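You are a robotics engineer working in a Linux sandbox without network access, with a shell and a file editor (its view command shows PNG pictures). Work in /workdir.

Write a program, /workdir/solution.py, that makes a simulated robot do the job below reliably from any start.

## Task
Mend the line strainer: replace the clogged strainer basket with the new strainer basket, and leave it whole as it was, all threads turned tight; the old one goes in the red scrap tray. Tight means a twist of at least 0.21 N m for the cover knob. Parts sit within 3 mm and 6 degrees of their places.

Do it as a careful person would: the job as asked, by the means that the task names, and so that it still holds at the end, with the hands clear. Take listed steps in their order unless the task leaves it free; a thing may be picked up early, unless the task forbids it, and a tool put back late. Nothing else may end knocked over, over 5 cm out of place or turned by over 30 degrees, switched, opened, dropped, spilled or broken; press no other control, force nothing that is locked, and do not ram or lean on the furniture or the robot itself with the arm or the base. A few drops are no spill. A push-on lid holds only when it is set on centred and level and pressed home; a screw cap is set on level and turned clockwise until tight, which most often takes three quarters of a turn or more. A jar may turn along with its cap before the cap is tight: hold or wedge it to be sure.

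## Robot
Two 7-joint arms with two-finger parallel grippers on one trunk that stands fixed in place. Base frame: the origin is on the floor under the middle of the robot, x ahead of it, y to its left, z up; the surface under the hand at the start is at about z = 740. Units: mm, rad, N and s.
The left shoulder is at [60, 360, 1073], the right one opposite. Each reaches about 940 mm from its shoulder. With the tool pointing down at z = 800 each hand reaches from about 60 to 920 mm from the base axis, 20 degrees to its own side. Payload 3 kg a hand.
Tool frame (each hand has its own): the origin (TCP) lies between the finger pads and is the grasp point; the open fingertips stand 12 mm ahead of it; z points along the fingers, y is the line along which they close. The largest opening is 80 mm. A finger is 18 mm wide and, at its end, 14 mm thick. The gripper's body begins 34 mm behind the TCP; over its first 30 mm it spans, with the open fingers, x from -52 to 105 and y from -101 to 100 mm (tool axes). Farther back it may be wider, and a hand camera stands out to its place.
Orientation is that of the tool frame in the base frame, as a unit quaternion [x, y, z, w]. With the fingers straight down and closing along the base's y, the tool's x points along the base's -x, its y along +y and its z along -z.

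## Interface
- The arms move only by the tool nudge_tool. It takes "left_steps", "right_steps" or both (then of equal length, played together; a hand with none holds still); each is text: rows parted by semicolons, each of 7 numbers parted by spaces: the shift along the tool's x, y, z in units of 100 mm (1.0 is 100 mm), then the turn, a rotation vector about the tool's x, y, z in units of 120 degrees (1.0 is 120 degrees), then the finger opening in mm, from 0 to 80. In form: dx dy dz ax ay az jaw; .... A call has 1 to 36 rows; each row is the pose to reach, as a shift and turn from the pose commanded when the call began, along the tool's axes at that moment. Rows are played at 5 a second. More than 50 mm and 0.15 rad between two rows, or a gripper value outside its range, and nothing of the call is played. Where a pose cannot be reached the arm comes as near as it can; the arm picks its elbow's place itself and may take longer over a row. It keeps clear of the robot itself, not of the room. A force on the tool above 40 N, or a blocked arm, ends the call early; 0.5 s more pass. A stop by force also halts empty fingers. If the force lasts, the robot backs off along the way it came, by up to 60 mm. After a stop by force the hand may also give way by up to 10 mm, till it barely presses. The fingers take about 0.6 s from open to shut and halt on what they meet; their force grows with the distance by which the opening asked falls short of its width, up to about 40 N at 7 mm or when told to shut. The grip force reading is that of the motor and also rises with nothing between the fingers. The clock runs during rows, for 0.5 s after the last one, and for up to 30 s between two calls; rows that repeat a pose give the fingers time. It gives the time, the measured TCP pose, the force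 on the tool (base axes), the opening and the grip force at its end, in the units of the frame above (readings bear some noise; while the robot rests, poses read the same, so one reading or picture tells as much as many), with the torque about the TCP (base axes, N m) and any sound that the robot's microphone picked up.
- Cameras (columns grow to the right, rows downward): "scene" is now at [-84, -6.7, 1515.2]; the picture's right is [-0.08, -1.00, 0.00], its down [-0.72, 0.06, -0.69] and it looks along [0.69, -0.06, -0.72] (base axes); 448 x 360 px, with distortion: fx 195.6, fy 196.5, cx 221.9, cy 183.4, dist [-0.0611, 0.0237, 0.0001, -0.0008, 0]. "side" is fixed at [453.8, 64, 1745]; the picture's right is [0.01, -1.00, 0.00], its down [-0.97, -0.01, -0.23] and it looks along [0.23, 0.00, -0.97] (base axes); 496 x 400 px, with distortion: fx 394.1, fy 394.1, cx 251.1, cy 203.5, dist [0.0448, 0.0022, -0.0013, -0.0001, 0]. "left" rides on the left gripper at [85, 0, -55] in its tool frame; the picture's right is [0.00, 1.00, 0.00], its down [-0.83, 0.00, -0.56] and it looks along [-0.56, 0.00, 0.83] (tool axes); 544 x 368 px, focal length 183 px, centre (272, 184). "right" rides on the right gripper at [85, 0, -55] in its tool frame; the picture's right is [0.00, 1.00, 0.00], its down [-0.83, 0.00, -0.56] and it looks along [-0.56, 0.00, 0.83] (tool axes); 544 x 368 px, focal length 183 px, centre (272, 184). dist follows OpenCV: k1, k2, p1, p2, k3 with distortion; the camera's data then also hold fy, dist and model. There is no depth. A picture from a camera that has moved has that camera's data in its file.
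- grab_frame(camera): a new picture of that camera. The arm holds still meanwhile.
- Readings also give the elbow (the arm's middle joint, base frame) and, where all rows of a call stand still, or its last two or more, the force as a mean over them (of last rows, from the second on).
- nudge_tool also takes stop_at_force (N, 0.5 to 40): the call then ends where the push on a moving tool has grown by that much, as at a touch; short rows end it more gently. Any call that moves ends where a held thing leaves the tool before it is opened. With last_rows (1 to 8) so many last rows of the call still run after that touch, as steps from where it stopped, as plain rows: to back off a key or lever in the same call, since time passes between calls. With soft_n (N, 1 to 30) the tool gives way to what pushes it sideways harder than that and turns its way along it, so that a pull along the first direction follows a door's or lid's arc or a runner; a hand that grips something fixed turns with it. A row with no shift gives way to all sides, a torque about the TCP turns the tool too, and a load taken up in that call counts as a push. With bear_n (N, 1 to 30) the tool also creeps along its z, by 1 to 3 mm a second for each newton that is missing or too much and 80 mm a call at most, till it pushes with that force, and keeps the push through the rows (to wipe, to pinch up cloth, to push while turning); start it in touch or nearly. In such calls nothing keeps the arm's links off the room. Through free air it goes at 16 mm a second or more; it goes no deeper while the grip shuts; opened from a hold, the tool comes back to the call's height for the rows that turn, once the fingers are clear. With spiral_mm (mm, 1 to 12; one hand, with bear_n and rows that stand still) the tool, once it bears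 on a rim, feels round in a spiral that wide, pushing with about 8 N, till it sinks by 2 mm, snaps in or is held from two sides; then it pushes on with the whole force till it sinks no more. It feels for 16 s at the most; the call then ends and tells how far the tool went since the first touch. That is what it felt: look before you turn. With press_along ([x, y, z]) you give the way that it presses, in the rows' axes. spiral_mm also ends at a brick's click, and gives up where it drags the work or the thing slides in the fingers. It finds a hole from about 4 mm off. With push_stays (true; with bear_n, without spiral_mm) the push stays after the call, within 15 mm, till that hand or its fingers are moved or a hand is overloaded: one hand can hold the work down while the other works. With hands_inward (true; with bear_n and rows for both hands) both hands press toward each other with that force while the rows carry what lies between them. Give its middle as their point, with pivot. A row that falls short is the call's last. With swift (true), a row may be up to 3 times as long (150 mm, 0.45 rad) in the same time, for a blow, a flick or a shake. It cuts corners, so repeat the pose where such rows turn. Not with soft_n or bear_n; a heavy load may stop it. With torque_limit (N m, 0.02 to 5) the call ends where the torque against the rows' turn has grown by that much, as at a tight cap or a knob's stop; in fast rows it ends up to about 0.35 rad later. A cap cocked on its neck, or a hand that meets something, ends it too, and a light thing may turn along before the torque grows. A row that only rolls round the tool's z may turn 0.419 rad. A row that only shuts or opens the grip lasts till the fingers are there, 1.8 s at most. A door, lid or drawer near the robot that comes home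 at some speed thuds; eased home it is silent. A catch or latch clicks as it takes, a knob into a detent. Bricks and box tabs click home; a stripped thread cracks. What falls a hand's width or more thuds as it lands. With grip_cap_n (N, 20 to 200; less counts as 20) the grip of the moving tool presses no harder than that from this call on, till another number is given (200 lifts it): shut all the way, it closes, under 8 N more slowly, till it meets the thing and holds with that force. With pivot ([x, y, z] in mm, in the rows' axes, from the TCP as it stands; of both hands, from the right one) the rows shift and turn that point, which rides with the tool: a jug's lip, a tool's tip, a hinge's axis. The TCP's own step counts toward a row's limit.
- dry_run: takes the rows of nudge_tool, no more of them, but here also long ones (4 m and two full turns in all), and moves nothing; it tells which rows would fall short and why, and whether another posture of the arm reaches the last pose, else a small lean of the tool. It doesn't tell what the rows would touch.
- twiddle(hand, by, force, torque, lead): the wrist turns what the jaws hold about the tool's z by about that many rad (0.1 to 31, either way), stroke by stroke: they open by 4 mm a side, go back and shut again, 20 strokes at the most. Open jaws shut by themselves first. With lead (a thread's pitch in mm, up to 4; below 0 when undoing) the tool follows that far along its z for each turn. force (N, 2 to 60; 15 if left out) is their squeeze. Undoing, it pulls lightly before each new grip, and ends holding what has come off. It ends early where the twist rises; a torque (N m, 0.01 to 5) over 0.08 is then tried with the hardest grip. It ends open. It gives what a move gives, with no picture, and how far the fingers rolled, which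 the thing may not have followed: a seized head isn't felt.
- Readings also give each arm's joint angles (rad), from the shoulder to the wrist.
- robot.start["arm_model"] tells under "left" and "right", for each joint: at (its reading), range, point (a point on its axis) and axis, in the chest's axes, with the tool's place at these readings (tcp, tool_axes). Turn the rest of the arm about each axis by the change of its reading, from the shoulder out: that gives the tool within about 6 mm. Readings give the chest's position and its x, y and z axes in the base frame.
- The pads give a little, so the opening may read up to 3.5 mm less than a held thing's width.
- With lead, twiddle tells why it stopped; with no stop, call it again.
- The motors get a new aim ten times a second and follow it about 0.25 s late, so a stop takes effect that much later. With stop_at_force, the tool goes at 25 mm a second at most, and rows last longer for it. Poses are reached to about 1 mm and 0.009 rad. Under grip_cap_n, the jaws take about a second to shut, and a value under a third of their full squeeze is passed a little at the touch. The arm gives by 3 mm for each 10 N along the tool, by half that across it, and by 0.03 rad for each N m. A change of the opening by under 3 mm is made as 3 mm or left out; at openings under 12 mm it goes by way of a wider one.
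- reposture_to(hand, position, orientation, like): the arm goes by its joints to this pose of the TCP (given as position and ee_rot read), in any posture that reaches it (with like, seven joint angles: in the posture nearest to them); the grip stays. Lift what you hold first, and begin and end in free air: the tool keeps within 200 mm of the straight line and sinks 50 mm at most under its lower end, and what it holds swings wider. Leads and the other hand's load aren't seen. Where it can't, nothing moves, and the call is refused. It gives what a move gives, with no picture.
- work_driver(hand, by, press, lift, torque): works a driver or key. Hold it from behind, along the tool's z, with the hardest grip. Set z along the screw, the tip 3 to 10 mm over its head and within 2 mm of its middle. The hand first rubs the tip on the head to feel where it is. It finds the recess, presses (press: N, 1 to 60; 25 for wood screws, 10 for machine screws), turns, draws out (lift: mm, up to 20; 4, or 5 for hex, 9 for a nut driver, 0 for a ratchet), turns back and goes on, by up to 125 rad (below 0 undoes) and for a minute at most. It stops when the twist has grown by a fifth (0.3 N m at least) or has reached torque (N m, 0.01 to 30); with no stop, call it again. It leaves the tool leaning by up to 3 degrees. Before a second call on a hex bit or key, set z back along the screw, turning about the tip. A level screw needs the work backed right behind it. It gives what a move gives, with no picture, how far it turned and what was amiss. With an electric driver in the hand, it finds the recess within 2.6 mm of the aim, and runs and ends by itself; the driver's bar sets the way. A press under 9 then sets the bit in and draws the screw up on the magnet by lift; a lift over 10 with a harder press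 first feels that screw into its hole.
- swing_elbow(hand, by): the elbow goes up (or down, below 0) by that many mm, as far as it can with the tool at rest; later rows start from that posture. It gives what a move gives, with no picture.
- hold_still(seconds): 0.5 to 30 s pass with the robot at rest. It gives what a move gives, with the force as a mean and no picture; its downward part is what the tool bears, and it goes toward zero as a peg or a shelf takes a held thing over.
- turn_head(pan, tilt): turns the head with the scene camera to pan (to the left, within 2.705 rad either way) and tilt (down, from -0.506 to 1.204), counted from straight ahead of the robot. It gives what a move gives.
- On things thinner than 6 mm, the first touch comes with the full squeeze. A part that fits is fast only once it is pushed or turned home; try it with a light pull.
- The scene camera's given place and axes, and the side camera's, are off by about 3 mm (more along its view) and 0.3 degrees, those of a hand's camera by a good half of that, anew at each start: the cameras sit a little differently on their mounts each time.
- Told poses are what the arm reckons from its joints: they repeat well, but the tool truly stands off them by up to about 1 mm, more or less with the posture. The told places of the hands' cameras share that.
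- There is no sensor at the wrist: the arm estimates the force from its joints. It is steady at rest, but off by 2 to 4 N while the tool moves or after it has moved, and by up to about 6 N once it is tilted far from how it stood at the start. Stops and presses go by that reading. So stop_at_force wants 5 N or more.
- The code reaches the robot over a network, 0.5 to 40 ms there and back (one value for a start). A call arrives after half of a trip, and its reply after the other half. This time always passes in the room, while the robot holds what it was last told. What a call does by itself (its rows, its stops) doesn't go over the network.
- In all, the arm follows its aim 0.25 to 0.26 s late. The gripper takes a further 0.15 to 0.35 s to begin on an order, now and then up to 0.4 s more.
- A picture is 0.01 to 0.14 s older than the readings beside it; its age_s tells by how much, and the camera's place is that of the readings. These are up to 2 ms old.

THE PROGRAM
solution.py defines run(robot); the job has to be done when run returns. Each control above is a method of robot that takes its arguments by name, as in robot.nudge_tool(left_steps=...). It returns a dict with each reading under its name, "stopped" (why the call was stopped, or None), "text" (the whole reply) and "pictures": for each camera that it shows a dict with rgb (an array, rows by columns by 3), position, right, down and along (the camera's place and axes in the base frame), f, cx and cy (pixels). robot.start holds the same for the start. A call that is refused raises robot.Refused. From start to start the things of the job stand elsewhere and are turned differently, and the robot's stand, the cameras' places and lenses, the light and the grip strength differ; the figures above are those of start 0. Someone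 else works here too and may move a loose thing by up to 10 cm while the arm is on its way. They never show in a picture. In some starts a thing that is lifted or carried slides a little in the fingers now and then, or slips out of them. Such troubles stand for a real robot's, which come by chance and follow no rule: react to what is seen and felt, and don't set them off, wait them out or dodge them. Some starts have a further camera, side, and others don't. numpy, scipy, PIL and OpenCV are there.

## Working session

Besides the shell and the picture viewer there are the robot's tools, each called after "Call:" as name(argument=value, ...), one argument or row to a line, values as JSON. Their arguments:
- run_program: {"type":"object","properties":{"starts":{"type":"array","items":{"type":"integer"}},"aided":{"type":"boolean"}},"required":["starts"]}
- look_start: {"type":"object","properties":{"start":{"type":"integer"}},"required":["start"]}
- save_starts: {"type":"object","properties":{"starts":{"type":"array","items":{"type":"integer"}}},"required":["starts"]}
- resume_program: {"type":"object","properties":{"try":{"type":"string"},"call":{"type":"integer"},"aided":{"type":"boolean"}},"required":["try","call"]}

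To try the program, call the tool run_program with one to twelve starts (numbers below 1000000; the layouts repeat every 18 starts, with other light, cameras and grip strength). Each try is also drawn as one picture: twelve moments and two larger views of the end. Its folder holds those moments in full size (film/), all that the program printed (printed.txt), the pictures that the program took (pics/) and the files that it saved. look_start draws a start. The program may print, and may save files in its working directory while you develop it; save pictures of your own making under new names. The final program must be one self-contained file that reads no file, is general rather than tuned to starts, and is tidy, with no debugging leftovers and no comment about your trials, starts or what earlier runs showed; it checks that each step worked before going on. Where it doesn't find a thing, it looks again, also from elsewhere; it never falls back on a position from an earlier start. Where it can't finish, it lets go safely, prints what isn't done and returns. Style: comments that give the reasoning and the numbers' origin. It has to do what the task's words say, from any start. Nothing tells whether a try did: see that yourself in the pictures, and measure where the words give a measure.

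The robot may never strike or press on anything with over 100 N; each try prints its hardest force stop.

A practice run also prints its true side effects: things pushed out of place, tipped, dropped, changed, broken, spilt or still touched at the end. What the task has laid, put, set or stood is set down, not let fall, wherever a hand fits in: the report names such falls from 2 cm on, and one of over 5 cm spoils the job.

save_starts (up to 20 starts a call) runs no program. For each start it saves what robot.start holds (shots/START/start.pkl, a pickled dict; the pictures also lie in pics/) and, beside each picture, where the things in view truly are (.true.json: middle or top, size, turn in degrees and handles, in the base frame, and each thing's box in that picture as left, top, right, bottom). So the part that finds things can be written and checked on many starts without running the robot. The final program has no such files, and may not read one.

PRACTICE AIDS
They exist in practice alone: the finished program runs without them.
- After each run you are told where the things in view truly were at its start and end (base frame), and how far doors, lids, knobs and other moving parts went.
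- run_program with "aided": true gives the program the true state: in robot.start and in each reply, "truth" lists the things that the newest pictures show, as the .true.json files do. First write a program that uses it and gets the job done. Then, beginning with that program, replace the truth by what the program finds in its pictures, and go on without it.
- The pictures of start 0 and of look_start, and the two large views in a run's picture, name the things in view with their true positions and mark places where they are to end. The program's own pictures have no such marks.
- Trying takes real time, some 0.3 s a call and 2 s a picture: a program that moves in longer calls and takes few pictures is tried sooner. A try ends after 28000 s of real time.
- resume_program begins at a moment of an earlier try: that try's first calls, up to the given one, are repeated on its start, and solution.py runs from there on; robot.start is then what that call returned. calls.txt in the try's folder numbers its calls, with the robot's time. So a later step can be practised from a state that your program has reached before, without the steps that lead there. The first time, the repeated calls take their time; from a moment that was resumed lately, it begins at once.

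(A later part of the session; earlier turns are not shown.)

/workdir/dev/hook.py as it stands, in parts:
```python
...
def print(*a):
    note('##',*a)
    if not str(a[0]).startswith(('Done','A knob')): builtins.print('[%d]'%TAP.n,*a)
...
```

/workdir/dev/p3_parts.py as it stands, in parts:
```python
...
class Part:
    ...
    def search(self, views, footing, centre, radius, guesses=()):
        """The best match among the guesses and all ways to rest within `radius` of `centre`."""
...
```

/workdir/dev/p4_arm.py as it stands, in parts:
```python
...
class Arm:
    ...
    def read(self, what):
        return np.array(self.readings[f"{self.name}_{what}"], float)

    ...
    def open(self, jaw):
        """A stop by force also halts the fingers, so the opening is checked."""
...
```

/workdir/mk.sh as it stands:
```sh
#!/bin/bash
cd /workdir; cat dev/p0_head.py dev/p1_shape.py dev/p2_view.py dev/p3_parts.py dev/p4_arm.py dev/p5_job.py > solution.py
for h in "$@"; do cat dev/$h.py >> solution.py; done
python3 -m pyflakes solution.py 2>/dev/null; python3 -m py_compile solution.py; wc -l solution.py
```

```bash
cd /workdir; cat dev/tw2.py; ls runs/044_start404 | head; sed -n 1,3p runs/044_start404/calls.txt | cut -c1-300
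```

```text
import re,sys,glob,numpy as np
for run in sorted(glob.glob('/workdir/runs/%s_*'%sys.argv[1])):
    L=open(run+'/log.txt').read().split('\n'); rows={}
    for l,t in zip(L[::2],L[1::2]):
        n=int(l.split()[0]); p=np.array(eval(re.search(r' p(\[[^]]*\])',l)[1])); T=eval(re.search(r' T(\[[^]]*\])',l)[1])[2]
        K=[(np.array(eval(a)),int(b)) for a,b in re.findall(r'covnob(\[[^]]*\]) y(-?\d+)',t)]; H=re.search(r'strver\[[^]]*\] y(-?\d+)',t)
        if not K: continue
        k=min(K,key=lambda k:np.linalg.norm(k[0]-p)); rows[n]=(k[0],k[1]-(int(H[1]) if H else -90),T,l,float(re.search(r' w([0-9.]+)',l)[1]))
    O=open(run+'/out.txt').read().split('\n'); out=[]; n0=None
    for o in O:
        if 'let go knob' in o: n0=int(o[1:].split()[0])
        if 'twist' in o: nt=int(o[1:].split()[0]); z=float(o.split('zero')[1].split()[0])
        if 'A knob is tight' in o:
            n1=int(o[1:].split()[0]); y0=rows[min(n for n in rows if n>=n0+2)][1]; y1=rows[max(n for n in rows if n<=n1)][1]
            last=[rows[n] for n in range(nt-7,nt+1) if n in rows and rows[n][4]<34]
            out.append('past %d told %s last %s'%((y0-y1+90)%360-90,o.split()[-3],' '.join('%d'%(100*(r[2]-z)) for r in last)))
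    print(run[-3:],' | '.join(out))
calls.txt
film
film.png
pics
printed.txt
solution.py
1 33.1 s nudge_tool
2 34.5 s nudge_tool
3 38.2 s nudge_tool
```

View /workdir/runs/044_start404/film.png

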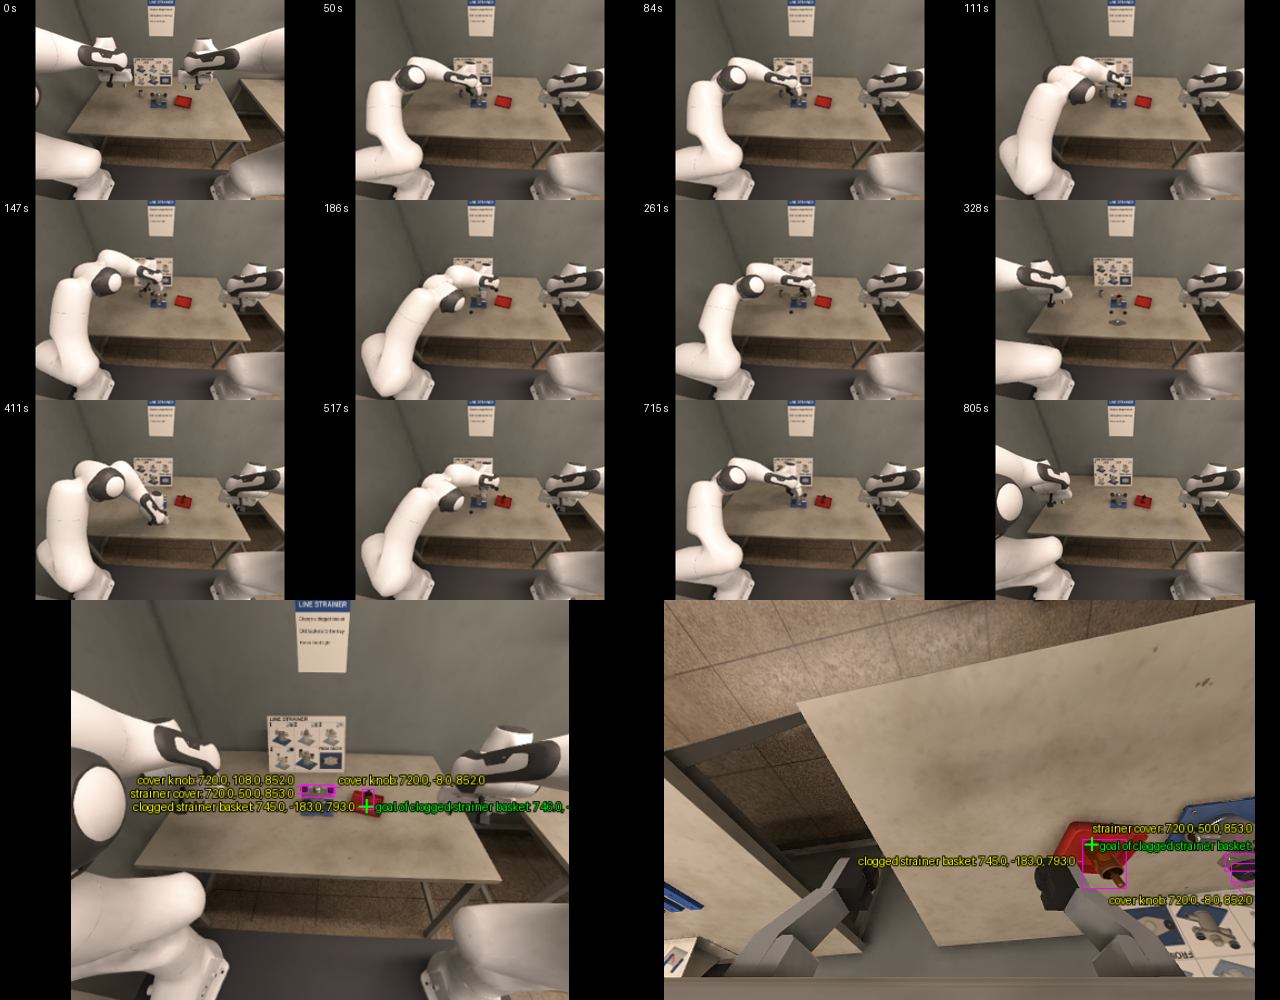

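```bash
cd /workdir && for r in 037 041 042 043; do python3 dev/tw2.py $r 2>&1 | sed 's/ last [-0-9 ]*//g' ; done
```

```text
t23 past 39 told 0.34| past 37 told 0.43
t25 past 49 told 0.30| past 46 told 0.33
t28 past 46 told 0.40| past 48 told 0.39
t30 past 45 told 0.40| past 53 told 0.28
rt7 past 45 told 0.39
rt8 past 53 told 0.29| past 45 told 0.26
t12 past 45 told 0.34| past 44 told 0.28
t17 past 47 told 0.44| past 37 told 0.26
t31 past 49 told 0.48| past 41 told 0.30
rt7 
t16 past 46 told 0.37| past 47 told 0.36
t22 past 36 told 0.26| past 45 told 0.41
t25 past 50 told 0.28| past 47 told 0.38
rt3 
rt7 past 34 told 0.29| past 46 told 0.37
rt9 
rt1 past 40 told 0.27| past 60 told 0.31
t10 past 42 told 0.32| past 50 told 0.38
t15 past 45 told 0.35| past 47 told 0.33
rt3 past 47 told 0.30| past 40 told 0.37
rt4 past 46 told 0.41| past 47 told 0.36
rt9 past 46 told 0.37| past 47 told 0.36
```

Call:
run_program(
  starts=[412,413,414,415,416,417,418,419,420,421,422,423],
)

```text
start 412: the program ran to its end; ended at 786 s after 415 calls; force stops 0; side effects: none; picture: runs/045_start412/film.png
truly, at the start (base frame, mm): new strainer basket middle [537.0, 43.0, 789.0], turned 54.0 degrees; strainer cover middle [720.0, 50.0, 853.0], turned -90.0 degrees; cover knob middle [720.0, 108.0, 852.0], turned -90.0 degrees; cover knob middle [720.0, -8.0, 852.0], turned -90.0 degrees; red scrap tray top [794.0, -183.0, 744.0], turned -86.0 degrees; strainer housing middle [720.0, 50.0, 799.0], turned -90.0 degrees
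truly, at the end (base frame, mm): new strainer basket middle [718.0, 49.0, 811.0], turned 40.0 degrees; strainer cover middle [719.0, 49.0, 853.0], turned -91.0 degrees; cover knob middle [720.0, 108.0, 852.0], turned -22.0 degrees; cover knob middle [718.0, -8.0, 852.0], turned -9.0 degrees; clogged strainer basket middle [793.0, -184.0, 793.0], turned -101.0 degrees; red scrap tray top [794.0, -183.0, 744.0], turned -86.0 degrees
Done: take off the first knob
Done: take off the second knob
Done: take off the cover
Done: put the clogged basket in the scrap tray
Done: put the new basket in the housing
Done: put the cover back
A knob is tight at 0.41 N m.
Done: screw the second knob tight
A knob is tight at 0.37 N m.
Done: screw the first knob tight
Done: see that the clogged basket is still in the tray

start 413: the program ran to its end; ended at 938 s after 521 calls; force stops 0; side effects: none; picture: runs/045_start413/film.png
truly, at the start (base frame, mm): new strainer basket middle [850.0, 140.0, 789.0], turned 130.0 degrees; strainer cover middle [720.0, 0.0, 853.0], turned -90.0 degrees; cover knob middle [720.0, 58.0, 852.0], turned -90.0 degrees; cover knob middle [720.0, -58.0, 852.0], turned -90.0 degrees; red scrap tray top [804.0, -234.0, 744.0], turned -62.0 degrees; red scrap tray middle [804.0, -234.0, 755.0], turned -62.0 degrees; strainer housing middle [720.0, 0.0, 799.0], turned -90.0 degrees
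truly, at the end (base frame, mm): new strainer basket middle [718.0, 0.0, 811.0], turned 115.0 degrees; strainer cover middle [719.0, 1.0, 853.0], turned -90.0 degrees; cover knob middle [720.0, 58.0, 852.0], turned -28.0 degrees; cover knob middle [719.0, -58.0, 852.0], turned -22.0 degrees; clogged strainer basket middle [802.0, -236.0, 793.0], turned -108.0 degrees; red scrap tray top [804.0, -234.0, 744.0], turned -62.0 degrees
Done: take off the first knob
Done: take off the second knob
Done: take off the cover
Done: put the clogged basket in the scrap tray
Done: put the new basket in the housing
Done: put the cover back
A knob is tight at 0.41 N m.
Done: screw the second knob tight
A knob is tight at 0.27 N m.
Done: screw the first knob tight
Done: see that the clogged basket is still in the tray

start 414: the program ran to its end; ended at 783 s after 425 calls; force stops 0; side effects: none; picture: runs/045_start414/film.png
truly, at the start (base frame, mm): new strainer basket middle [595.0, 159.0, 789.0], turned 168.0 degrees; strainer cover middle [720.0, 50.0, 853.0], turned -90.0 degrees; cover knob middle [720.0, 108.0, 852.0], turned -90.0 degrees; cover knob middle [720.0, -8.0, 852.0], turned -90.0 degrees; red scrap tray top [704.0, -138.0, 744.0], turned -111.0 degrees; red scrap tray middle [704.0, -138.0, 755.0], turned -111.0 degrees; strainer housing middle [720.0, 50.0, 799.0], turned -90.0 degrees
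truly, at the end (base frame, mm): new strainer basket middle [719.0, 50.0, 811.0], turned 153.0 degrees; strainer cover middle [720.0, 51.0, 853.0], turned -90.0 degrees; cover knob middle [719.0, 108.0, 852.0], turned -12.0 degrees; cover knob middle [720.0, -8.0, 852.0], turned -21.0 degrees; clogged strainer basket middle [704.0, -138.0, 793.0], turned -97.0 degrees; red scrap tray top [704.0, -138.0, 744.0], turned -111.0 degrees
Done: take off the first knob
Done: take off the second knob
Done: take off the cover
Done: put the clogged basket in the scrap tray
Done: put the new basket in the housing
Done: put the cover back
A knob is tight at 0.41 N m.
Done: screw the second knob tight
A knob is tight at 0.26 N m.
Done: screw the first knob tight
Done: see that the clogged basket is still in the tray

start 415: the program ran to its end; ended at 812 s after 424 calls; force stops 0; side effects: none; picture: runs/045_start415/film.png
truly, at the start (base frame, mm): new strainer basket middle [541.0, 130.0, 789.0], turned 115.0 degrees; strainer cover middle [720.0, 100.0, 853.0], turned -90.0 degrees; cover knob middle [720.0, 158.0, 852.0], turned -90.0 degrees; cover knob middle [720.0, 42.0, 852.0], turned -90.0 degrees; red scrap tray top [610.0, -143.0, 744.0], turned -117.0 degrees; red scrap tray middle [610.0, -143.0, 755.0], turned -117.0 degrees; strainer housing middle [720.0, 100.0, 799.0], turned -90.0 degrees
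truly, at the end (base frame, mm): new strainer basket middle [719.0, 100.0, 811.0], turned 129.0 degrees; strainer cover middle [720.0, 100.0, 853.0], turned -90.0 degrees; cover knob middle [720.0, 158.0, 852.0], turned -19.0 degrees; cover knob middle [720.0, 42.0, 852.0], turned -3.0 degrees; clogged strainer basket middle [609.0, -142.0, 793.0], turned -118.0 degrees; red scrap tray top [610.0, -143.0, 744.0], turned -117.0 degrees; red scrap tray middle [610.0, -143.0, 755.0], turned -117.0 degrees
Done: take off the first knob
Done: take off the second knob
Done: take off the cover
Done: put the clogged basket in the scrap tray
Done: put the new basket in the housing
Done: put the cover back
A knob is tight at 0.37 N m.
Done: screw the second knob tight
A knob is tight at 0.34 N m.
Done: screw the first knob tight
Done: see that the clogged basket is still in the tray

start 416: the program ran to its end; ended at 782 s after 421 calls; force stops 0; side effects: none; picture: runs/045_start416/film.png
truly, at the start (base frame, mm): new strainer basket middle [577.0, 142.0, 789.0], turned 175.0 degrees; strainer cover middle [770.0, 150.0, 853.0], turned -90.0 degrees; cover knob middle [770.0, 208.0, 852.0], turned -90.0 degrees; cover knob middle [770.0, 92.0, 852.0], turned -90.0 degrees; red scrap tray top [642.0, -65.0, 744.0], turned -59.0 degrees; red scrap tray middle [642.0, -65.0, 755.0], turned -59.0 degrees; strainer housing middle [770.0, 150.0, 799.0], turned -90.0 degrees
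truly, at the end (base frame, mm): new strainer basket middle [768.0, 150.0, 811.0], turned -167.0 degrees; strainer cover middle [770.0, 149.0, 853.0], turned -91.0 degrees; cover knob middle [770.0, 207.0, 852.0], turned -25.0 degrees; cover knob middle [769.0, 91.0, 852.0], turned -15.0 degrees; clogged strainer basket middle [642.0, -65.0, 793.0], turned -104.0 degrees; red scrap tray top [642.0, -65.0, 744.0], turned -59.0 degrees
Done: take off the first knob
Done: take off the second knob
Done: take off the cover
Done: put the clogged basket in the scrap tray
Done: put the new basket in the housing
Done: put the cover back
A knob is tight at 0.31 N m.
Done: screw the second knob tight
A knob is tight at 0.26 N m.
Done: screw the first knob tight
Done: see that the clogged basket is still in the tray

start 417: the program ran to its end; ended at 783 s after 421 calls; force stops 1, the hardest at 40 N; side effects: none; picture: runs/045_start417/film.png
truly, at the start (base frame, mm): new strainer basket middle [843.0, 272.0, 789.0], turned 7.0 degrees; strainer cover middle [720.0, 50.0, 853.0], turned -90.0 degrees; cover knob middle [720.0, 108.0, 852.0], turned -90.0 degrees; cover knob middle [720.0, -8.0, 852.0], turned -90.0 degrees; red scrap tray top [614.0, -164.0, 744.0], turned -87.0 degrees; red scrap tray middle [614.0, -164.0, 755.0], turned -87.0 degrees; strainer housing middle [720.0, 50.0, 799.0], turned -90.0 degrees
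truly, at the end (base frame, mm): new strainer basket middle [719.0, 49.0, 811.0], turned -23.0 degrees; strainer cover middle [719.0, 49.0, 853.0], turned -91.0 degrees; cover knob middle [720.0, 107.0, 852.0], turned -20.0 degrees; cover knob middle [719.0, -9.0, 852.0], turned -21.0 degrees; clogged strainer basket middle [613.0, -164.0, 793.0], turned -102.0 degrees; red scrap tray top [614.0, -164.0, 744.0], turned -87.0 degrees; red scrap tray middle [614.0, -164.0, 755.0], turned -87.0 degrees
Done: take off the first knob
Done: take off the second knob
Done: take off the cover
Done: put the clogged basket in the scrap tray
Done: put the new basket in the housing
Done: put the cover back
A knob is tight at 0.26 N m.
Done: screw the second knob tight
A knob is tight at 0.40 N m.
Done: screw the first knob tight
Done: see that the clogged basket is still in the tray

start 418: the program ran to its end; ended at 800 s after 423 calls; force stops 0; side effects: none; picture: runs/045_start418/film.png
truly, at the start (base frame, mm): new strainer basket middle [626.0, 181.0, 789.0], turned -79.0 degrees; strainer cover middle [720.0, 50.0, 853.0], turned -90.0 degrees; cover knob middle [720.0, 108.0, 852.0], turned -90.0 degrees; cover knob middle [720.0, -8.0, 852.0], turned -90.0 degrees; red scrap tray top [721.0, -182.0, 744.0], turned -119.0 degrees; red scrap tray middle [721.0, -182.0, 755.0], turned -119.0 degrees; strainer housing middle [720.0, 50.0, 799.0], turned -90.0 degrees
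truly, at the end (base frame, mm): new strainer basket middle [718.0, 49.0, 811.0], turned -95.0 degrees; strainer cover middle [719.0, 49.0, 853.0], turned -91.0 degrees; cover knob middle [720.0, 108.0, 852.0], turned -19.0 degrees; cover knob middle [718.0, -8.0, 852.0], turned -22.0 degrees; clogged strainer basket middle [721.0, -182.0, 793.0], turned -105.0 degrees; red scrap tray top [721.0, -182.0, 744.0], turned -119.0 degrees; red scrap tray middle [721.0, -182.0, 755.0], turned -119.0 degrees
Done: take off the first knob
Done: take off the second knob
Done: take off the cover
Done: put the clogged basket in the scrap tray
Done: put the new basket in the housing
Done: put the cover back
A knob is tight at 0.41 N m.
Done: screw the second knob tight
A knob is tight at 0.37 N m.
Done: screw the first knob tight
Done: see that the clogged basket is still in the tray

start 419: the program ran to its end; ended at 769 s after 396 calls; force stops 1, the hardest at 40 N; side effects: none; picture: runs/045_start419/film.png
truly, at the start (base frame, mm): new strainer basket middle [820.0, 144.0, 789.0], turned -73.0 degrees; strainer cover middle [720.0, 50.0, 853.0], turned -90.0 degrees; cover knob middle [720.0, 108.0, 852.0], turned -90.0 degrees; cover knob middle [720.0, -8.0, 852.0], turned -90.0 degrees; red scrap tray top [662.0, -173.0, 744.0], turned -81.0 degrees; red scrap tray middle [662.0, -173.0, 755.0], turned -81.0 degrees; strainer housing middle [720.0, 50.0, 799.0], turned -90.0 degrees
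truly, at the end (base frame, mm): new strainer basket middle [718.0, 50.0, 811.0], turned -90.0 degrees; strainer cover middle [718.0, 50.0, 853.0], turned -92.0 degrees; cover knob middle [720.0, 108.0, 852.0], turned -27.0 degrees; cover knob middle [717.0, -8.0, 852.0], turned -17.0 degrees; clogged strainer basket middle [660.0, -173.0, 793.0], turned -96.0 degrees; red scrap tray top [662.0, -173.0, 744.0], turned -81.0 degrees; red scrap tray middle [662.0, -173.0, 755.0], turned -81.0 degrees
Done: take off the first knob
Done: take off the second knob
Done: take off the cover
Done: put the clogged basket in the scrap tray
Done: put the new basket in the housing
Done: put the cover back
A knob is tight at 0.26 N m.
Done: screw the second knob tight
A knob is tight at 0.47 N m.
Done: screw the first knob tight
Done: see that the clogged basket is still in the tray

start 420: the program ran to its end; ended at 847 s after 448 calls; force stops 0; side effects: none; picture: runs/045_start420/film.png
truly, at the start (base frame, mm): new strainer basket middle [665.0, 292.0, 789.0], turned 10.0 degrees; strainer cover middle [720.0, 50.0, 853.0], turned -90.0 degrees; cover knob middle [720.0, 108.0, 852.0], turned -90.0 degrees; cover knob middle [720.0, -8.0, 852.0], turned -90.0 degrees; red scrap tray top [761.0, -145.0, 744.0], turned -62.0 degrees; strainer housing middle [720.0, 50.0, 799.0], turned -90.0 degrees; red scrap tray middle [761.0, -145.0, 755.0], turned -62.0 degrees
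truly, at the end (base frame, mm): new strainer basket middle [719.0, 51.0, 811.0], turned -20.0 degrees; strainer cover middle [719.0, 50.0, 853.0], turned -90.0 degrees; cover knob middle [719.0, 108.0, 852.0], turned -61.0 degrees; cover knob middle [719.0, -8.0, 852.0], turned -16.0 degrees; clogged strainer basket middle [760.0, -147.0, 793.0], turned -108.0 degrees; red scrap tray top [761.0, -145.0, 744.0], turned -62.0 degrees
Done: take off the first knob
Done: take off the second knob
Done: take off the cover
Trying again: the clogged basket slipped out of the fingers
Done: put the clogged basket in the scrap tray
Done: put the new basket in the housing
Done: put the cover back
A knob is tight at 0.39 N m.
Done: screw the second knob tight
A knob is tight at 0.33 N m.
Done: screw the first knob tight
Done: see that the clogged basket is still in the tray

start 421: the program ran to its end; ended at 832 s after 420 calls; force stops 0; side effects: none; picture: runs/045_start421/film.png
truly, at the start (base frame, mm): new strainer basket middle [908.0, 157.0, 789.0], turned -90.0 degrees; strainer cover middle [770.0, 50.0, 853.0], turned -90.0 degrees; cover knob middle [770.0, 108.0, 852.0], turned -90.0 degrees; cover knob middle [770.0, -8.0, 852.0], turned -90.0 degrees; red scrap tray top [836.0, -140.0, 744.0], turned -83.0 degrees; strainer housing middle [770.0, 50.0, 799.0], turned -90.0 degrees
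truly, at the end (base frame, mm): new strainer basket middle [769.0, 49.0, 811.0], turned -106.0 degrees; strainer cover middle [770.0, 49.0, 853.0], turned -91.0 degrees; cover knob middle [770.0, 107.0, 852.0], turned -14.0 degrees; cover knob middle [768.0, -9.0, 852.0], turned -5.0 degrees; clogged strainer basket middle [833.0, -141.0, 793.0], turned -98.0 degrees; red scrap tray top [836.0, -140.0, 744.0], turned -83.0 degrees
Done: take off the first knob
Done: take off the second knob
Done: take off the cover
Done: put the clogged basket in the scrap tray
Done: put the new basket in the housing
Done: put the cover back
A knob is tight at 0.38 N m.
Done: screw the second knob tight
A knob is tight at 0.38 N m.
Done: screw the first knob tight
Done: see that the clogged basket is still in the tray

start 422: the program ran to its end; ended at 836 s after 445 calls; force stops 0; side effects: none; picture: runs/045_start422/film.png
truly, at the start (base frame, mm): new strainer basket middle [822.0, 230.0, 789.0], turned 1.0 degrees; strainer cover middle [720.0, 50.0, 853.0], turned -90.0 degrees; cover knob middle [720.0, 108.0, 852.0], turned -90.0 degrees; cover knob middle [720.0, -8.0, 852.0], turned -90.0 degrees; red scrap tray top [746.0, -183.0, 744.0], turned -106.0 degrees; red scrap tray middle [746.0, -183.0, 755.0], turned -106.0 degrees; strainer housing middle [720.0, 50.0, 799.0], turned -90.0 degrees
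truly, at the end (base frame, mm): new strainer basket middle [719.0, 50.0, 811.0], turned -14.0 degrees; strainer cover middle [720.0, 49.0, 853.0], turned -90.0 degrees; cover knob middle [720.0, 108.0, 852.0], turned -7.0 degrees; cover knob middle [720.0, -8.0, 852.0], turned -25.0 degrees; clogged strainer basket middle [745.0, -183.0, 793.0], turned -106.0 degrees; red scrap tray top [746.0, -183.0, 744.0], turned -106.0 degrees
Done: take off the first knob
Done: take off the second knob
Done: take off the cover
Done: put the clogged basket in the scrap tray
Done: put the new basket in the housing
Done: put the cover back
A knob is tight at 0.43 N m.
Done: screw the second knob tight
A knob is tight at 0.40 N m.
Done: screw the first knob tight
Done: see that the clogged basket is still in the tray

start 423: the program ran to its end; ended at 791 s after 413 calls; force stops 0; side effects: none; picture: runs/045_start423/film.png
truly, at the start (base frame, mm): new strainer basket middle [579.0, 140.0, 789.0], turned 78.0 degrees; strainer cover middle [720.0, 50.0, 853.0], turned -90.0 degrees; cover knob middle [720.0, 108.0, 852.0], turned -90.0 degrees; cover knob middle [720.0, -8.0, 852.0], turned -90.0 degrees; red scrap tray top [717.0, -183.0, 744.0], turned -96.0 degrees; red scrap tray middle [717.0, -183.0, 755.0], turned -96.0 degrees; strainer housing middle [720.0, 50.0, 799.0], turned -90.0 degrees
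truly, at the end (base frame, mm): new strainer basket middle [718.0, 50.0, 811.0], turned 78.0 degrees; strainer cover middle [719.0, 49.0, 853.0], turned -90.0 degrees; cover knob middle [719.0, 107.0, 852.0], turned -34.0 degrees; cover knob middle [719.0, -9.0, 852.0], turned -15.0 degrees; clogged strainer basket middle [715.0, -182.0, 793.0], turned -111.0 degrees; red scrap tray top [717.0, -183.0, 744.0], turned -96.0 degrees; red scrap tray middle [717.0, -183.0, 755.0], turned -96.0 degrees
Done: take off the first knob
Done: take off the second knob
Done: take off the cover
Done: put the clogged basket in the scrap tray
Done: put the new basket in the housing
Done: put the cover back
A knob is tight at 0.28 N m.
Done: screw the second knob tight
A knob is tight at 0.42 N m.
Done: screw the first knob tight
Done: see that the clogged basket is still in the tray
```

```bash
cd /workdir && grep -v "nudge_tool$\|grab_frame$" runs/045_start417/calls.txt runs/045_start419/calls.txt | head -5 | cut -c1-200; python3 - <<'E'
import re,glob,numpy as np
n=0
for f in sorted(glob.glob('runs/0[234][0-9]_start*/log.txt')):
    if int(f[5:8])<28: continue
    L=open(f,errors='ignore').read().split('\n'); n+=1
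    for i,l in enumerate(L[::2]):
        if 'stopped' in l or 'force' in l:
            if not re.search(r' (stop|torq|bear)=',l): print(f[5:-8],re.sub(r' q\[[^]]*\]','',l)[:190],'|| prev',re.sub(r' q\[[^]]*\]','',L[2*i-2])[:60])
print(n)
E
```

```text
029_start207 330 t616.0 l r13  p[721.3, 179.1, 839.3] F[1.1, 1.3, -1.6] T[-0.25, 0.22, -0.12] w0.0 stopped in row 5 (left hand): the held thing left the tool; the commanded pose is now the measured one || prev 329 t614.6 l r4 stop=6.0 p[720.7, 190.2, 768.2] F[2.7, 1.3, 
034_start215 210 t491.5 l r17  p[768.0, 50.5, 871.6] F[1.0, -1.3, -0.8] T[0.03, -0.09, 0.07] w0.0 stopped in row 8 (left hand): the held thing left the tool; the commanded pose is now the measured one || prev 209 t489.4 l r4 stop=12.0 p[850.7, 139.6, 843.8] F[1.2, -0.6
035_start215 273 t619.9 l r20  p[581.4, -1.3, 806.1] F[0.2, -0.3, 0.3] T[-0.09, -0.17, 0.06] w0.0 stopped in row 6 (left hand): the held thing left the tool; the commanded pose is now the measured one || prev 272 t618.2 l r4 stop=12.0 p[500.3, -1.6, 777.7] F[1.1, -0.3,
037_start25 209 t467.4 l r18  p[851.5, 166.6, 864.8] F[1.3, 2.4, -3.2] T[-0.14, 0.03, -0.12] w0.0 stopped in row 5 (left hand): the held thing left the tool; the commanded pose is now the measured one || prev 208 t465.8 l r4 stop=12.0 p[909.9, 156.4, 843.2] F[-0.3, 2.0
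037_start7 270 t663.9 l r36  p[692.1, 158.7, 851.1] F[-1.5, 2.3, -0.3] T[-0.04, -0.34, 0.0] w0.0 stopped in row 7 (left hand): the held thing left the tool; the commanded pose is now the measured one || prev 269 t662.0 l r4 stop=12.0 p[683.5, 151.2, 774.2] F[1.0, 1.3,
038_start20 192 t416.9 l r11  p[654.0, 144.6, 852.3] F[-1.3, -1.3, 1.8] T[0.01, -0.17, 0.06] w0.0 stopped in row 5 (left hand): the held thing left the tool; the commanded pose is now the measured one || prev 191 t415.3 l r4 stop=12.0 p[576.7, 142.3, 844.0] F[-1.3, 0.4
041_start31 194 t434.4 r r21  p[697.8, -54.1, 865.5] F[0.3, -0.8, -2.3] T[0.01, 0.12, -0.07] w19.8 stopped in row 5 (right hand): the held thing left the tool; the commanded pose is now the measured one || prev 193 t433.1 r r4 stop=12.0 p[696.7, -52.6, 780.4] F[-1.1, -1.
041_start31 235 t540.9 l r11  p[739.9, 169.6, 853.7] F[1.7, 1.0, -2.8] T[0.1, 0.24, -0.05] w0.0 stopped in row 6 (left hand): the held thing left the tool; the commanded pose is now the measured one || prev 234 t539.5 l r4 stop=12.0 p[821.6, 191.3, 842.8] F[-1.0, 1.2
042_start3 281 t630.9 l r20  p[609.6, 49.1, 807.9] F[-2.1, 0.5, 0.2] T[-0.09, -0.22, 0.14] w23.9 stopped in row 8 (left hand): the held thing left the tool; the commanded pose is now the measured one || prev 280 t629.1 l r4 stop=12.0 p[500.1, 48.8, 778.5] F[-1.0, 1.5,
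043_start10 192 t434.2 r r23  p[630.0, 76.6, 863.4] F[0.8, 0.3, -0.1] T[-0.09, 0.02, -0.06] w1.4 stopped in row 6 (right hand): the held thing left the tool; the commanded pose is now the measured one || prev 191 t432.6 r r4 stop=12.0 p[629.7, 93.3, 776.6] F[1.5, 0.4, 
70
```

```bash
cd /workdir && python3 - <<'E'
import re,glob,numpy as np,collections
cnt=collections.Counter(); tot=collections.Counter(); big=[]
for f in sorted(glob.glob('runs/0[234][0-9]_start*/log.txt')):
    if int(f[5:8])<28: continue
    L=open(f,errors='ignore').read().split('\n'); O=open(f[:-7]+'out.txt',errors='ignore').read().split('\n')
    done=[int(o[1:].split()[0]) for o in O if '## Done' in o]
    if len(done)<9: continue
    K0=None; res=[]
    # knob positions at start, and cover pose after each of the last steps
    def at(n,key):
        for l,t in list(zip(L[::2],L[1::2]))[::-1]:
            if int(l.split()[0])<=n:
                m=re.search(key+r'(\[[^]]*\]) y(-?\d+)',t)
                if m: return eval(m[1])[:2]+[int(m[2])]
    h0=at(8,'string')
    if not h0: continue
    row=[tuple(np.subtract(at(d,'string') or h0,h0).tolist()) for d in (done[0],done[1],done[5],done[6],done[7])]
    if max(abs(row[-1][0]),abs(row[-1][1]),abs(row[-1][2]))>=2: print(f[5:-8],row)
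    cnt[max(abs(row[-1][2]),0)]+=1
print(cnt)
E
```

```text
028_start120 [(0, 0, 0), (0, 0, 0), (0, 0, 0), (-1, -1, -1), (-2, 1, -1)]
032_start212 [(0, 0, 0), (0, 0, 0), (0, 0, 0), (-3, -2, -2), (-3, -1, -2)]
Counter({0: 40, 1: 14, 2: 1})
```

```bash
cd /workdir && ./mk.sh hook; for s in 417 419; do python3 - $s <<'E'
import sys
L=[l.split() for l in open(f'/workdir/runs/045_start{sys.argv[1]}/calls.txt')]
print(set(' '.join(l[3:]) for l in L))
E
done
```

```text
1729 solution.py
{'nudge_tool', 'grab_frame'}
{'grab_frame', 'nudge_tool'}
```

Call:
run_program(
  starts=[417,419,400],
  aided=true,
)

```text
start 417: the program ran to its end; ended at 813 s after 425 calls; force stops 0; side effects: none; picture: runs/046_start417/film.png
truly, at the start (base frame, mm): new strainer basket middle [843.0, 272.0, 789.0], turned 7.0 degrees; strainer cover middle [720.0, 50.0, 853.0], turned -90.0 degrees; cover knob middle [720.0, 108.0, 852.0], turned -90.0 degrees; cover knob middle [720.0, -8.0, 852.0], turned -90.0 degrees; red scrap tray top [614.0, -164.0, 744.0], turned -87.0 degrees; red scrap tray middle [614.0, -164.0, 755.0], turned -87.0 degrees; strainer housing middle [720.0, 50.0, 799.0], turned -90.0 degrees
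truly, at the end (base frame, mm): new strainer basket middle [717.0, 51.0, 811.0], turned -23.0 degrees; strainer cover middle [718.0, 51.0, 853.0], turned -91.0 degrees; cover knob middle [719.0, 109.0, 852.0], turned -19.0 degrees; cover knob middle [718.0, -7.0, 852.0], turned -28.0 degrees; clogged strainer basket middle [614.0, -163.0, 793.0], turned -102.0 degrees; red scrap tray top [614.0, -164.0, 744.0], turned -87.0 degrees; red scrap tray middle [614.0, -164.0, 755.0], turned -87.0 degrees

start 419: the program ran to its end; ended at 760 s after 396 calls; force stops 0; side effects: none; picture: runs/046_start419/film.png
truly, at the start (base frame, mm): new strainer basket middle [820.0, 144.0, 789.0], turned -73.0 degrees; strainer cover middle [720.0, 50.0, 853.0], turned -90.0 degrees; cover knob middle [720.0, 108.0, 852.0], turned -90.0 degrees; cover knob middle [720.0, -8.0, 852.0], turned -90.0 degrees; red scrap tray top [662.0, -173.0, 744.0], turned -81.0 degrees; red scrap tray middle [662.0, -173.0, 755.0], turned -81.0 degrees; strainer housing middle [720.0, 50.0, 799.0], turned -90.0 degrees
truly, at the end (base frame, mm): new strainer basket middle [719.0, 50.0, 811.0], turned -89.0 degrees; strainer cover middle [720.0, 50.0, 853.0], turned -91.0 degrees; cover knob middle [720.0, 108.0, 852.0], turned -20.0 degrees; cover knob middle [719.0, -8.0, 852.0], turned -20.0 degrees; clogged strainer basket middle [660.0, -174.0, 793.0], turned -96.0 degrees; red scrap tray top [662.0, -173.0, 744.0], turned -81.0 degrees; red scrap tray middle [662.0, -173.0, 755.0], turned -81.0 degrees

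start 400: the program ran to its end; ended at 808 s after 430 calls; force stops 0; side effects: none; picture: runs/046_start400/film.png
truly, at the start (base frame, mm): new strainer basket middle [626.0, 181.0, 789.0], turned -79.0 degrees; strainer cover middle [720.0, 50.0, 853.0], turned -90.0 degrees; cover knob middle [720.0, 108.0, 852.0], turned -90.0 degrees; cover knob middle [720.0, -8.0, 852.0], turned -90.0 degrees; red scrap tray top [721.0, -182.0, 744.0], turned -119.0 degrees; red scrap tray middle [721.0, -182.0, 755.0], turned -119.0 degrees; strainer housing middle [720.0, 50.0, 799.0], turned -90.0 degrees; leaflet middle [986.0, 168.0, 873.0], turned -97.0 degrees
truly, at the end (base frame, mm): new strainer basket middle [719.0, 51.0, 811.0], turned -95.0 degrees; strainer cover middle [719.0, 50.0, 853.0], turned -91.0 degrees; cover knob middle [719.0, 107.0, 852.0], turned 82.0 degrees; cover knob middle [718.0, -9.0, 852.0], turned -20.0 degrees; clogged strainer basket middle [720.0, -182.0, 793.0], turned -105.0 degrees; red scrap tray top [721.0, -182.0, 744.0], turned -119.0 degrees; red scrap tray middle [721.0, -182.0, 755.0], turned -119.0 degrees
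```

```bash
cd /workdir && python3 - <<'E'
import numpy as np,difflib,re
for s in (419,417):
    def rd(r):
        L=[l.split() for l in open(f'runs/{r}_start{s}/calls.txt')]
        t=np.array([float(l[1]) for l in L]); d=np.diff(np.r_[0,t])
        return [('G' if l[3][0]=='g' else '%.1f'%x) for l,x in zip(L,d)],d,[l[3][0] for l in L]
    a,da,ka=rd('045'); b,db,kb=rd('046')
    print(s)
    for r,x,k in (('045',a,ka),('046',b,kb)):
        ' '.join(x)
    # one line per stretch between pictures
    def groups(x):
        out=[];cur=[];st=1
        for i,v in enumerate(x):
            if v=='G':
                out.append((st,cur));cur=[];st=i+2
            else: cur.append(float(v))
        return out
    ga,gb=groups(a),groups(b)
    print(len(ga),len(gb))
    for (sa,ca),(sb,cb) in zip(ga,gb):
        if len(ca)<14 and (len(ca)!=len(cb) or (len(ca)>1 and np.abs(np.subtract(ca,cb))[1:].max()>.45)): print('  ',sa,ca,'|',sb,cb)
E
```

```text
419
41 41
   122 [1.5, 2.3, 1.1, 1.1, 1.7, 3.6] | 127 [1.4, 1.1, 2.3, 1.1, 1.2, 1.1, 1.7, 3.4]
   134 [3.3, 2.6] | 141 [3.2, 2.4, 1.1]
   137 [1.4, 2.3, 1.1, 1.2, 1.6, 2.3, 4.6] | 145 [1.5, 2.1, 1.1, 1.6, 2.4, 4.7]
   154 [1.4, 2.1, 1.1, 1.1, 1.1, 4.4, 3.9, 2.2] | 161 [1.4, 2.1, 1.2, 1.1, 4.3, 4.0, 2.2]
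   186 [3.3, 2.8, 1.1] | 192 [3.1, 2.8]
   190 [1.3, 1.1, 2.3, 1.2, 1.6, 1.3, 4.6] | 195 [1.3, 2.3, 1.1, 1.6, 1.4, 4.6]
   198 [1.8, 1.1, 1.2, 1.1, 3.1, 1.1, 1.6] | 202 [1.8, 1.1, 3.1, 0.9, 1.5]
   216 [1.7, 1.1, 1.7, 1.2, 1.5] | 218 [1.7, 1.2, 1.1, 1.1, 1.1, 1.9, 1.1, 1.5]
   299 [7.2] | 300 [6.4, 1.2]
   301 [1.2, 2.3, 1.1, 1.1, 1.0, 1.3, 3.6] | 303 [1.2, 2.3, 1.1, 1.1, 1.4, 3.5]
   309 [2.0, 1.1, 1.1, 1.7, 1.1, 1.6] | 310 [2.0, 1.1, 1.8, 0.9, 1.6]
417
41 46
   56 [1.3, 1.1, 2.4, 1.1, 0.9, 1.7, 3.6] | 59 [1.4, 2.3, 1.2, 1.1, 1.7, 3.6]
   139 [1.4, 2.4, 1.1, 1.6, 2.3, 4.6] | 141 [1.4, 2.4, 1.1, 1.1, 2.3, 4.6]
   162 [1.7, 1.4, 1.2, 1.5] | 164 [1.3]
   170 [1.3, 2.3, 1.1, 1.2, 1.1, 1.1, 1.1, 1.4, 3.5, 4.2] | 169 [1.8, 1.3, 1.1, 1.6]
   181 [1.8, 1.1, 6.4, 1.1, 1.6] | 174 [5.9, 1.1]
   187 [2.8, 2.8] | 177 [1.3, 2.1, 1.1, 1.2, 1.3, 3.6, 4.1]
   190 [1.3, 2.1, 1.2, 1.7, 1.3, 4.6] | 185 [1.7, 1.2, 1.1, 1.1, 6.3, 1.1, 1.6]
   197 [1.7, 1.1, 1.2, 3.0, 1.1, 1.5] | 193 [2.9, 2.7, 1.2]
   204 [2.6, 2.6] | 197 [1.3, 2.3, 1.1, 1.1, 1.7, 1.3, 4.6]
   207 [1.2, 1.2, 1.1, 2.9, 1.1, 1.1, 1.2, 1.1, 1.1, 1.3, 3.6] | 205 [1.8, 1.1, 1.1, 1.1, 3.2, 1.1, 1.6]
   219 [1.7, 1.1, 1.8, 1.6, 1.6] | 213 [2.7, 2.6]
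   225 [1.3] | 216 [1.2, 2.4, 1.1, 1.1, 1.3, 3.6]
   227 [6.3] | 223 [1.8, 1.1, 1.8, 1.1, 1.5]
   319 [7.9] | 233 [1.6, 2.1, 3.5, 1.2, 1.1, 1.1, 3.3, 1.1, 3.9, 1.1, 1.1, 4.5, 2.4, 3.7, 1.1, 1.1, 3.3, 1.2, 3.7, 1.1, 1.1, 3.4, 1.5, 3.9, 1.1, 0.9, 3.1, 1.2, 5.3]
   321 [1.2, 2.3, 1.2, 1.1, 1.1, 1.1, 1.3, 3.6] | 263 [6.4]
   330 [1.8, 1.1, 1.6, 1.0, 1.5] | 265 [1.6, 2.1, 3.5, 1.2, 0.9, 0.9, 0.9, 1.0, 0.9, 0.9, 7.9, 1.9, 3.7, 1.1, 1.1, 0.9, 1.0, 0.9, 0.9, 0.9, 7.1, 1.6, 3.7, 1.1, 1.1, 1.0, 0.9, 0.9, 0.9, 1.0, 2.6, 1.0, 0.9, 0.9, 0.9, 0.9, 1.0, 0.9, 0.9, 0.9, 0.9, 1.0, 0.9, 0.9, 0.9, 0.9, 1.0, 0.9, 0.9, 0.9, 1.0, 0.9, 1.1, 1.5]
   416 [6.4] | 331 [1.7, 1.1, 1.1, 1.1, 1.2, 1.3]
   418 [6.5, 3.2] | 338 [17.6, 1.0, 1.4, 1.5]
```

```bash
cd /workdir && python3 - <<'E'
import numpy as np
for s in (419,417):
    L=[l.split() for l in open(f'runs/045_start{s}/calls.txt')]
    t=np.array([float(l[1]) for l in L]); d=np.diff(np.r_[0,t]); cur=[]; st=1
    for i,(l,x) in enumerate(zip(L,d)):
        if l[3][0]=='g':
            if len(cur)>=14: print(s,st,' '.join('%d'%round(10*c) for c in cur))
            cur=[]; st=i+2
        else: cur.append(x)
E
cat > solution.py <<'E'
def run(robot):
    print(robot.start.get("stopped"), robot.start.get("text", "")[:400])
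E
```

```text
419 7 16 25 12 11 9 33 23 37 11 12 11 33 14 37 12 11 33 16 38 11 9 33 15 38 11 11 33 19 37 11 11 34 15 37 11 12 33 15 37 12 11 15 16 16
419 72 16 23 11 12 11 11 33 16 37 11 11 33 12 37 11 11 34 12 37 11 11 33 15 37 11 11 9 34 14 37 11 12 33 14 37 12 11 33 14 39 11 11 16 14 15
419 226 15 11 21 36 11 9 41 19 37 11 11 33 11 38 11 11 41 22 37 11 11 57 24 37 12 11 33 14 37 11 12 40 22 38 11 11 11 11 10 9 9 9 9 72 15 37 11 12 9 9 9 9 10 9 9 9 9 10 9 9 9 9 10 9 9 9 9 10 14 15
419 320 16 21 37 11 11 42 22 37 11 11 41 23 37 11 11 10 41 11 37 11 12 33 15 38 11 11 33 16 37 11 11 43 23 37 11 12 9 9 9 9 10 99 14 38 12 9 9 9 9 10 9 9 9 9 9 10 9 9 9 9 10 9 9 9 10 9 13 13 15
417 7 17 25 11 11 13 34 9 37 11 11 34 14 37 11 12 33 15 37 12 11 33 11 37 12 11 33 11 37 12 9 33 14 37 12 11 33 11 38 11 11 11 17 12 15
417 73 16 23 12 11 11 33 10 12 38 11 9 33 11 38 11 11 33 14 38 11 11 33 14 38 11 11 34 11 38 11 11 33 12 37 11 11 33 12 37 11 11 14 15 11 15
417 229 16 11 22 35 11 13 34 14 37 11 11 34 11 37 11 11 41 22 37 11 12 33 14 37 11 12 33 14 37 11 12 9 9 9 10 9 86 22 37 11 12 9 9 9 10 9 71 11 37 12 9 9 9 9 10 9 9 9 9 10 9 9 10 9 10 9 9 9 10 9 9 10 9 9 10 9 9 9 9 10 9 9 9 10 9 19 16
417 340 17 21 35 11 12 40 19 37 11 9 34 14 37 11 12 44 19 37 11 12 41 11 37 12 11 11 11 11 33 12 37 11 9 10 9 9 9 9 103 19 37 11 11 10 9 9 9 10 71 22 38 11 11 9 9 10 9 9 9 9 10 9 9 9 9 10 9 9 9 10 9 9 9 14 16
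```

Call:
resume_program(
  try="045_start419",
  call=222,
)

```text
start 419: the program ran to its end; ended at 450 s after 0 calls; force stops 0; side effects: none; picture: runs/047_start419/film.png
truly, at the start (base frame, mm): new strainer basket middle [820.0, 144.0, 789.0], turned -73.0 degrees; strainer cover middle [720.0, 50.0, 853.0], turned -90.0 degrees; cover knob middle [720.0, 108.0, 852.0], turned -90.0 degrees; cover knob middle [720.0, -8.0, 852.0], turned -90.0 degrees; red scrap tray top [662.0, -173.0, 744.0], turned -81.0 degrees; red scrap tray middle [662.0, -173.0, 755.0], turned -81.0 degrees; strainer housing middle [720.0, 50.0, 799.0], turned -90.0 degrees
truly, at the end (base frame, mm): new strainer basket middle [719.0, 50.0, 811.0], turned -88.0 degrees; strainer cover middle [719.0, 49.0, 853.0], turned -90.0 degrees; cover knob middle [600.0, 111.0, 749.0], turned 15.0 degrees; cover knob middle [720.0, -8.0, 858.0], turned 28.0 degrees; clogged strainer basket middle [660.0, -173.0, 793.0], turned -96.0 degrees; red scrap tray top [662.0, -173.0, 744.0], turned -81.0 degrees; strainer housing middle [720.0, 50.0, 799.0], turned -90.0 degrees; red scrap tray middle [662.0, -173.0, 755.0], turned -81.0 degrees; leaflet middle [1050.0, -18.0, 873.0], turned -80.0 degrees
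None t: 450.2
left_position: [720.6, -7.6, 899.5]
left_ee_rot: [0.251, 0.968, -0.001, 0.0]
left_force: [-0.2, 0.2, -0.5]
left_mean force: [-0.24, 0.06, -0.26]
left_torque: [-0.06, -0.01, 0.16]
left_grip_width: 40.0
left_finger_force: 0.0
left_joint angles: [0.417, 0.855, 0.134, 1.223, -0.113, 1.072, 0.052]
left_elbow: [321.8, 232.0, 1219.0]
right_position: [449.4, -429.0, 1001.9]
right_ee_rot: [0.09, 0
```

```bash
cd /workdir && cat > solution.py <<'E'
def run(robot):
    s = robot.start
    print(s.get("stopped"), [s["left_" + k] for k in ("position", "force", "torque", "grip_width", "finger_force", "joint angles")])
E
```

```text
(no output)
```

Call:
resume_program(
  try="045_start417",
  call=79,
)

```text
start 417: the program ran to its end; ended at 182 s after 0 calls; force stops 1, the hardest at 40 N; side effects: none; picture: runs/048_start417/film.png
truly, at the start (base frame, mm): new strainer basket middle [843.0, 272.0, 789.0], turned 7.0 degrees; strainer cover middle [720.0, 50.0, 853.0], turned -90.0 degrees; cover knob middle [720.0, 108.0, 852.0], turned -90.0 degrees; cover knob middle [720.0, -8.0, 852.0], turned -90.0 degrees; red scrap tray top [614.0, -164.0, 744.0], turned -87.0 degrees; red scrap tray middle [614.0, -164.0, 755.0], turned -87.0 degrees; strainer housing middle [720.0, 50.0, 799.0], turned -90.0 degrees
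truly, at the end (base frame, mm): new strainer basket middle [843.0, 272.0, 789.0], turned 7.0 degrees; strainer cover middle [720.0, 50.0, 853.0], turned -90.0 degrees; cover knob middle [599.0, 110.0, 749.0], turned 15.0 degrees; cover knob middle [720.0, -8.0, 853.0], turned -139.0 degrees; red scrap tray top [614.0, -164.0, 744.0], turned -87.0 degrees; strainer housing middle [720.0, 50.0, 799.0], turned -90.0 degrees; red scrap tray middle [614.0, -164.0, 755.0], turned -87.0 degrees; leaflet middle [993.0, 50.0, 873.0], turned -91.0 degrees
stopped in row 1 (left hand): the force on the tool passed its limit at 40 N (the readings are from after the stop); the commanded pose is now the measured one [[720.5, -8.0, 857.0], [-0.8, 1.5, -0.5], [-0.2, -0.08, -0.03], 35.5, 0.1, [0.677, 0.925, -0.251, 1.232, 0.239, 1.007, 1.817]]
```

Call:
resume_program(
  try="045_start417",
  call=78,
)

```text
start 417: the program ran to its end; ended at 181 s after 0 calls; force stops 0; side effects: strainer knob1 is still touched; picture: runs/049_start417/film.png
truly, at the start (base frame, mm): new strainer basket middle [843.0, 272.0, 789.0], turned 7.0 degrees; strainer cover middle [720.0, 50.0, 853.0], turned -90.0 degrees; cover knob middle [720.0, 108.0, 852.0], turned -90.0 degrees; cover knob middle [720.0, -8.0, 852.0], turned -90.0 degrees; red scrap tray top [614.0, -164.0, 744.0], turned -87.0 degrees; red scrap tray middle [614.0, -164.0, 755.0], turned -87.0 degrees; strainer housing middle [720.0, 50.0, 799.0], turned -90.0 degrees
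truly, at the end (base frame, mm): new strainer basket middle [843.0, 272.0, 789.0], turned 7.0 degrees; strainer cover middle [720.0, 50.0, 853.0], turned -90.0 degrees; cover knob middle [599.0, 110.0, 749.0], turned 15.0 degrees; cover knob middle [720.0, -8.0, 853.0], turned -140.0 degrees; red scrap tray top [614.0, -164.0, 744.0], turned -87.0 degrees; strainer housing middle [720.0, 50.0, 799.0], turned -90.0 degrees; red scrap tray middle [614.0, -164.0, 755.0], turned -87.0 degrees; leaflet middle [993.0, 50.0, 873.0], turned -91.0 degrees
None [[720.1, -7.7, 856.3], [-1.1, 1.3, 0.1], [-0.19, -0.15, -0.12], 30.6, 42.3, [0.679, 0.927, -0.251, 1.23, 0.239, 1.011, 1.817]]
```

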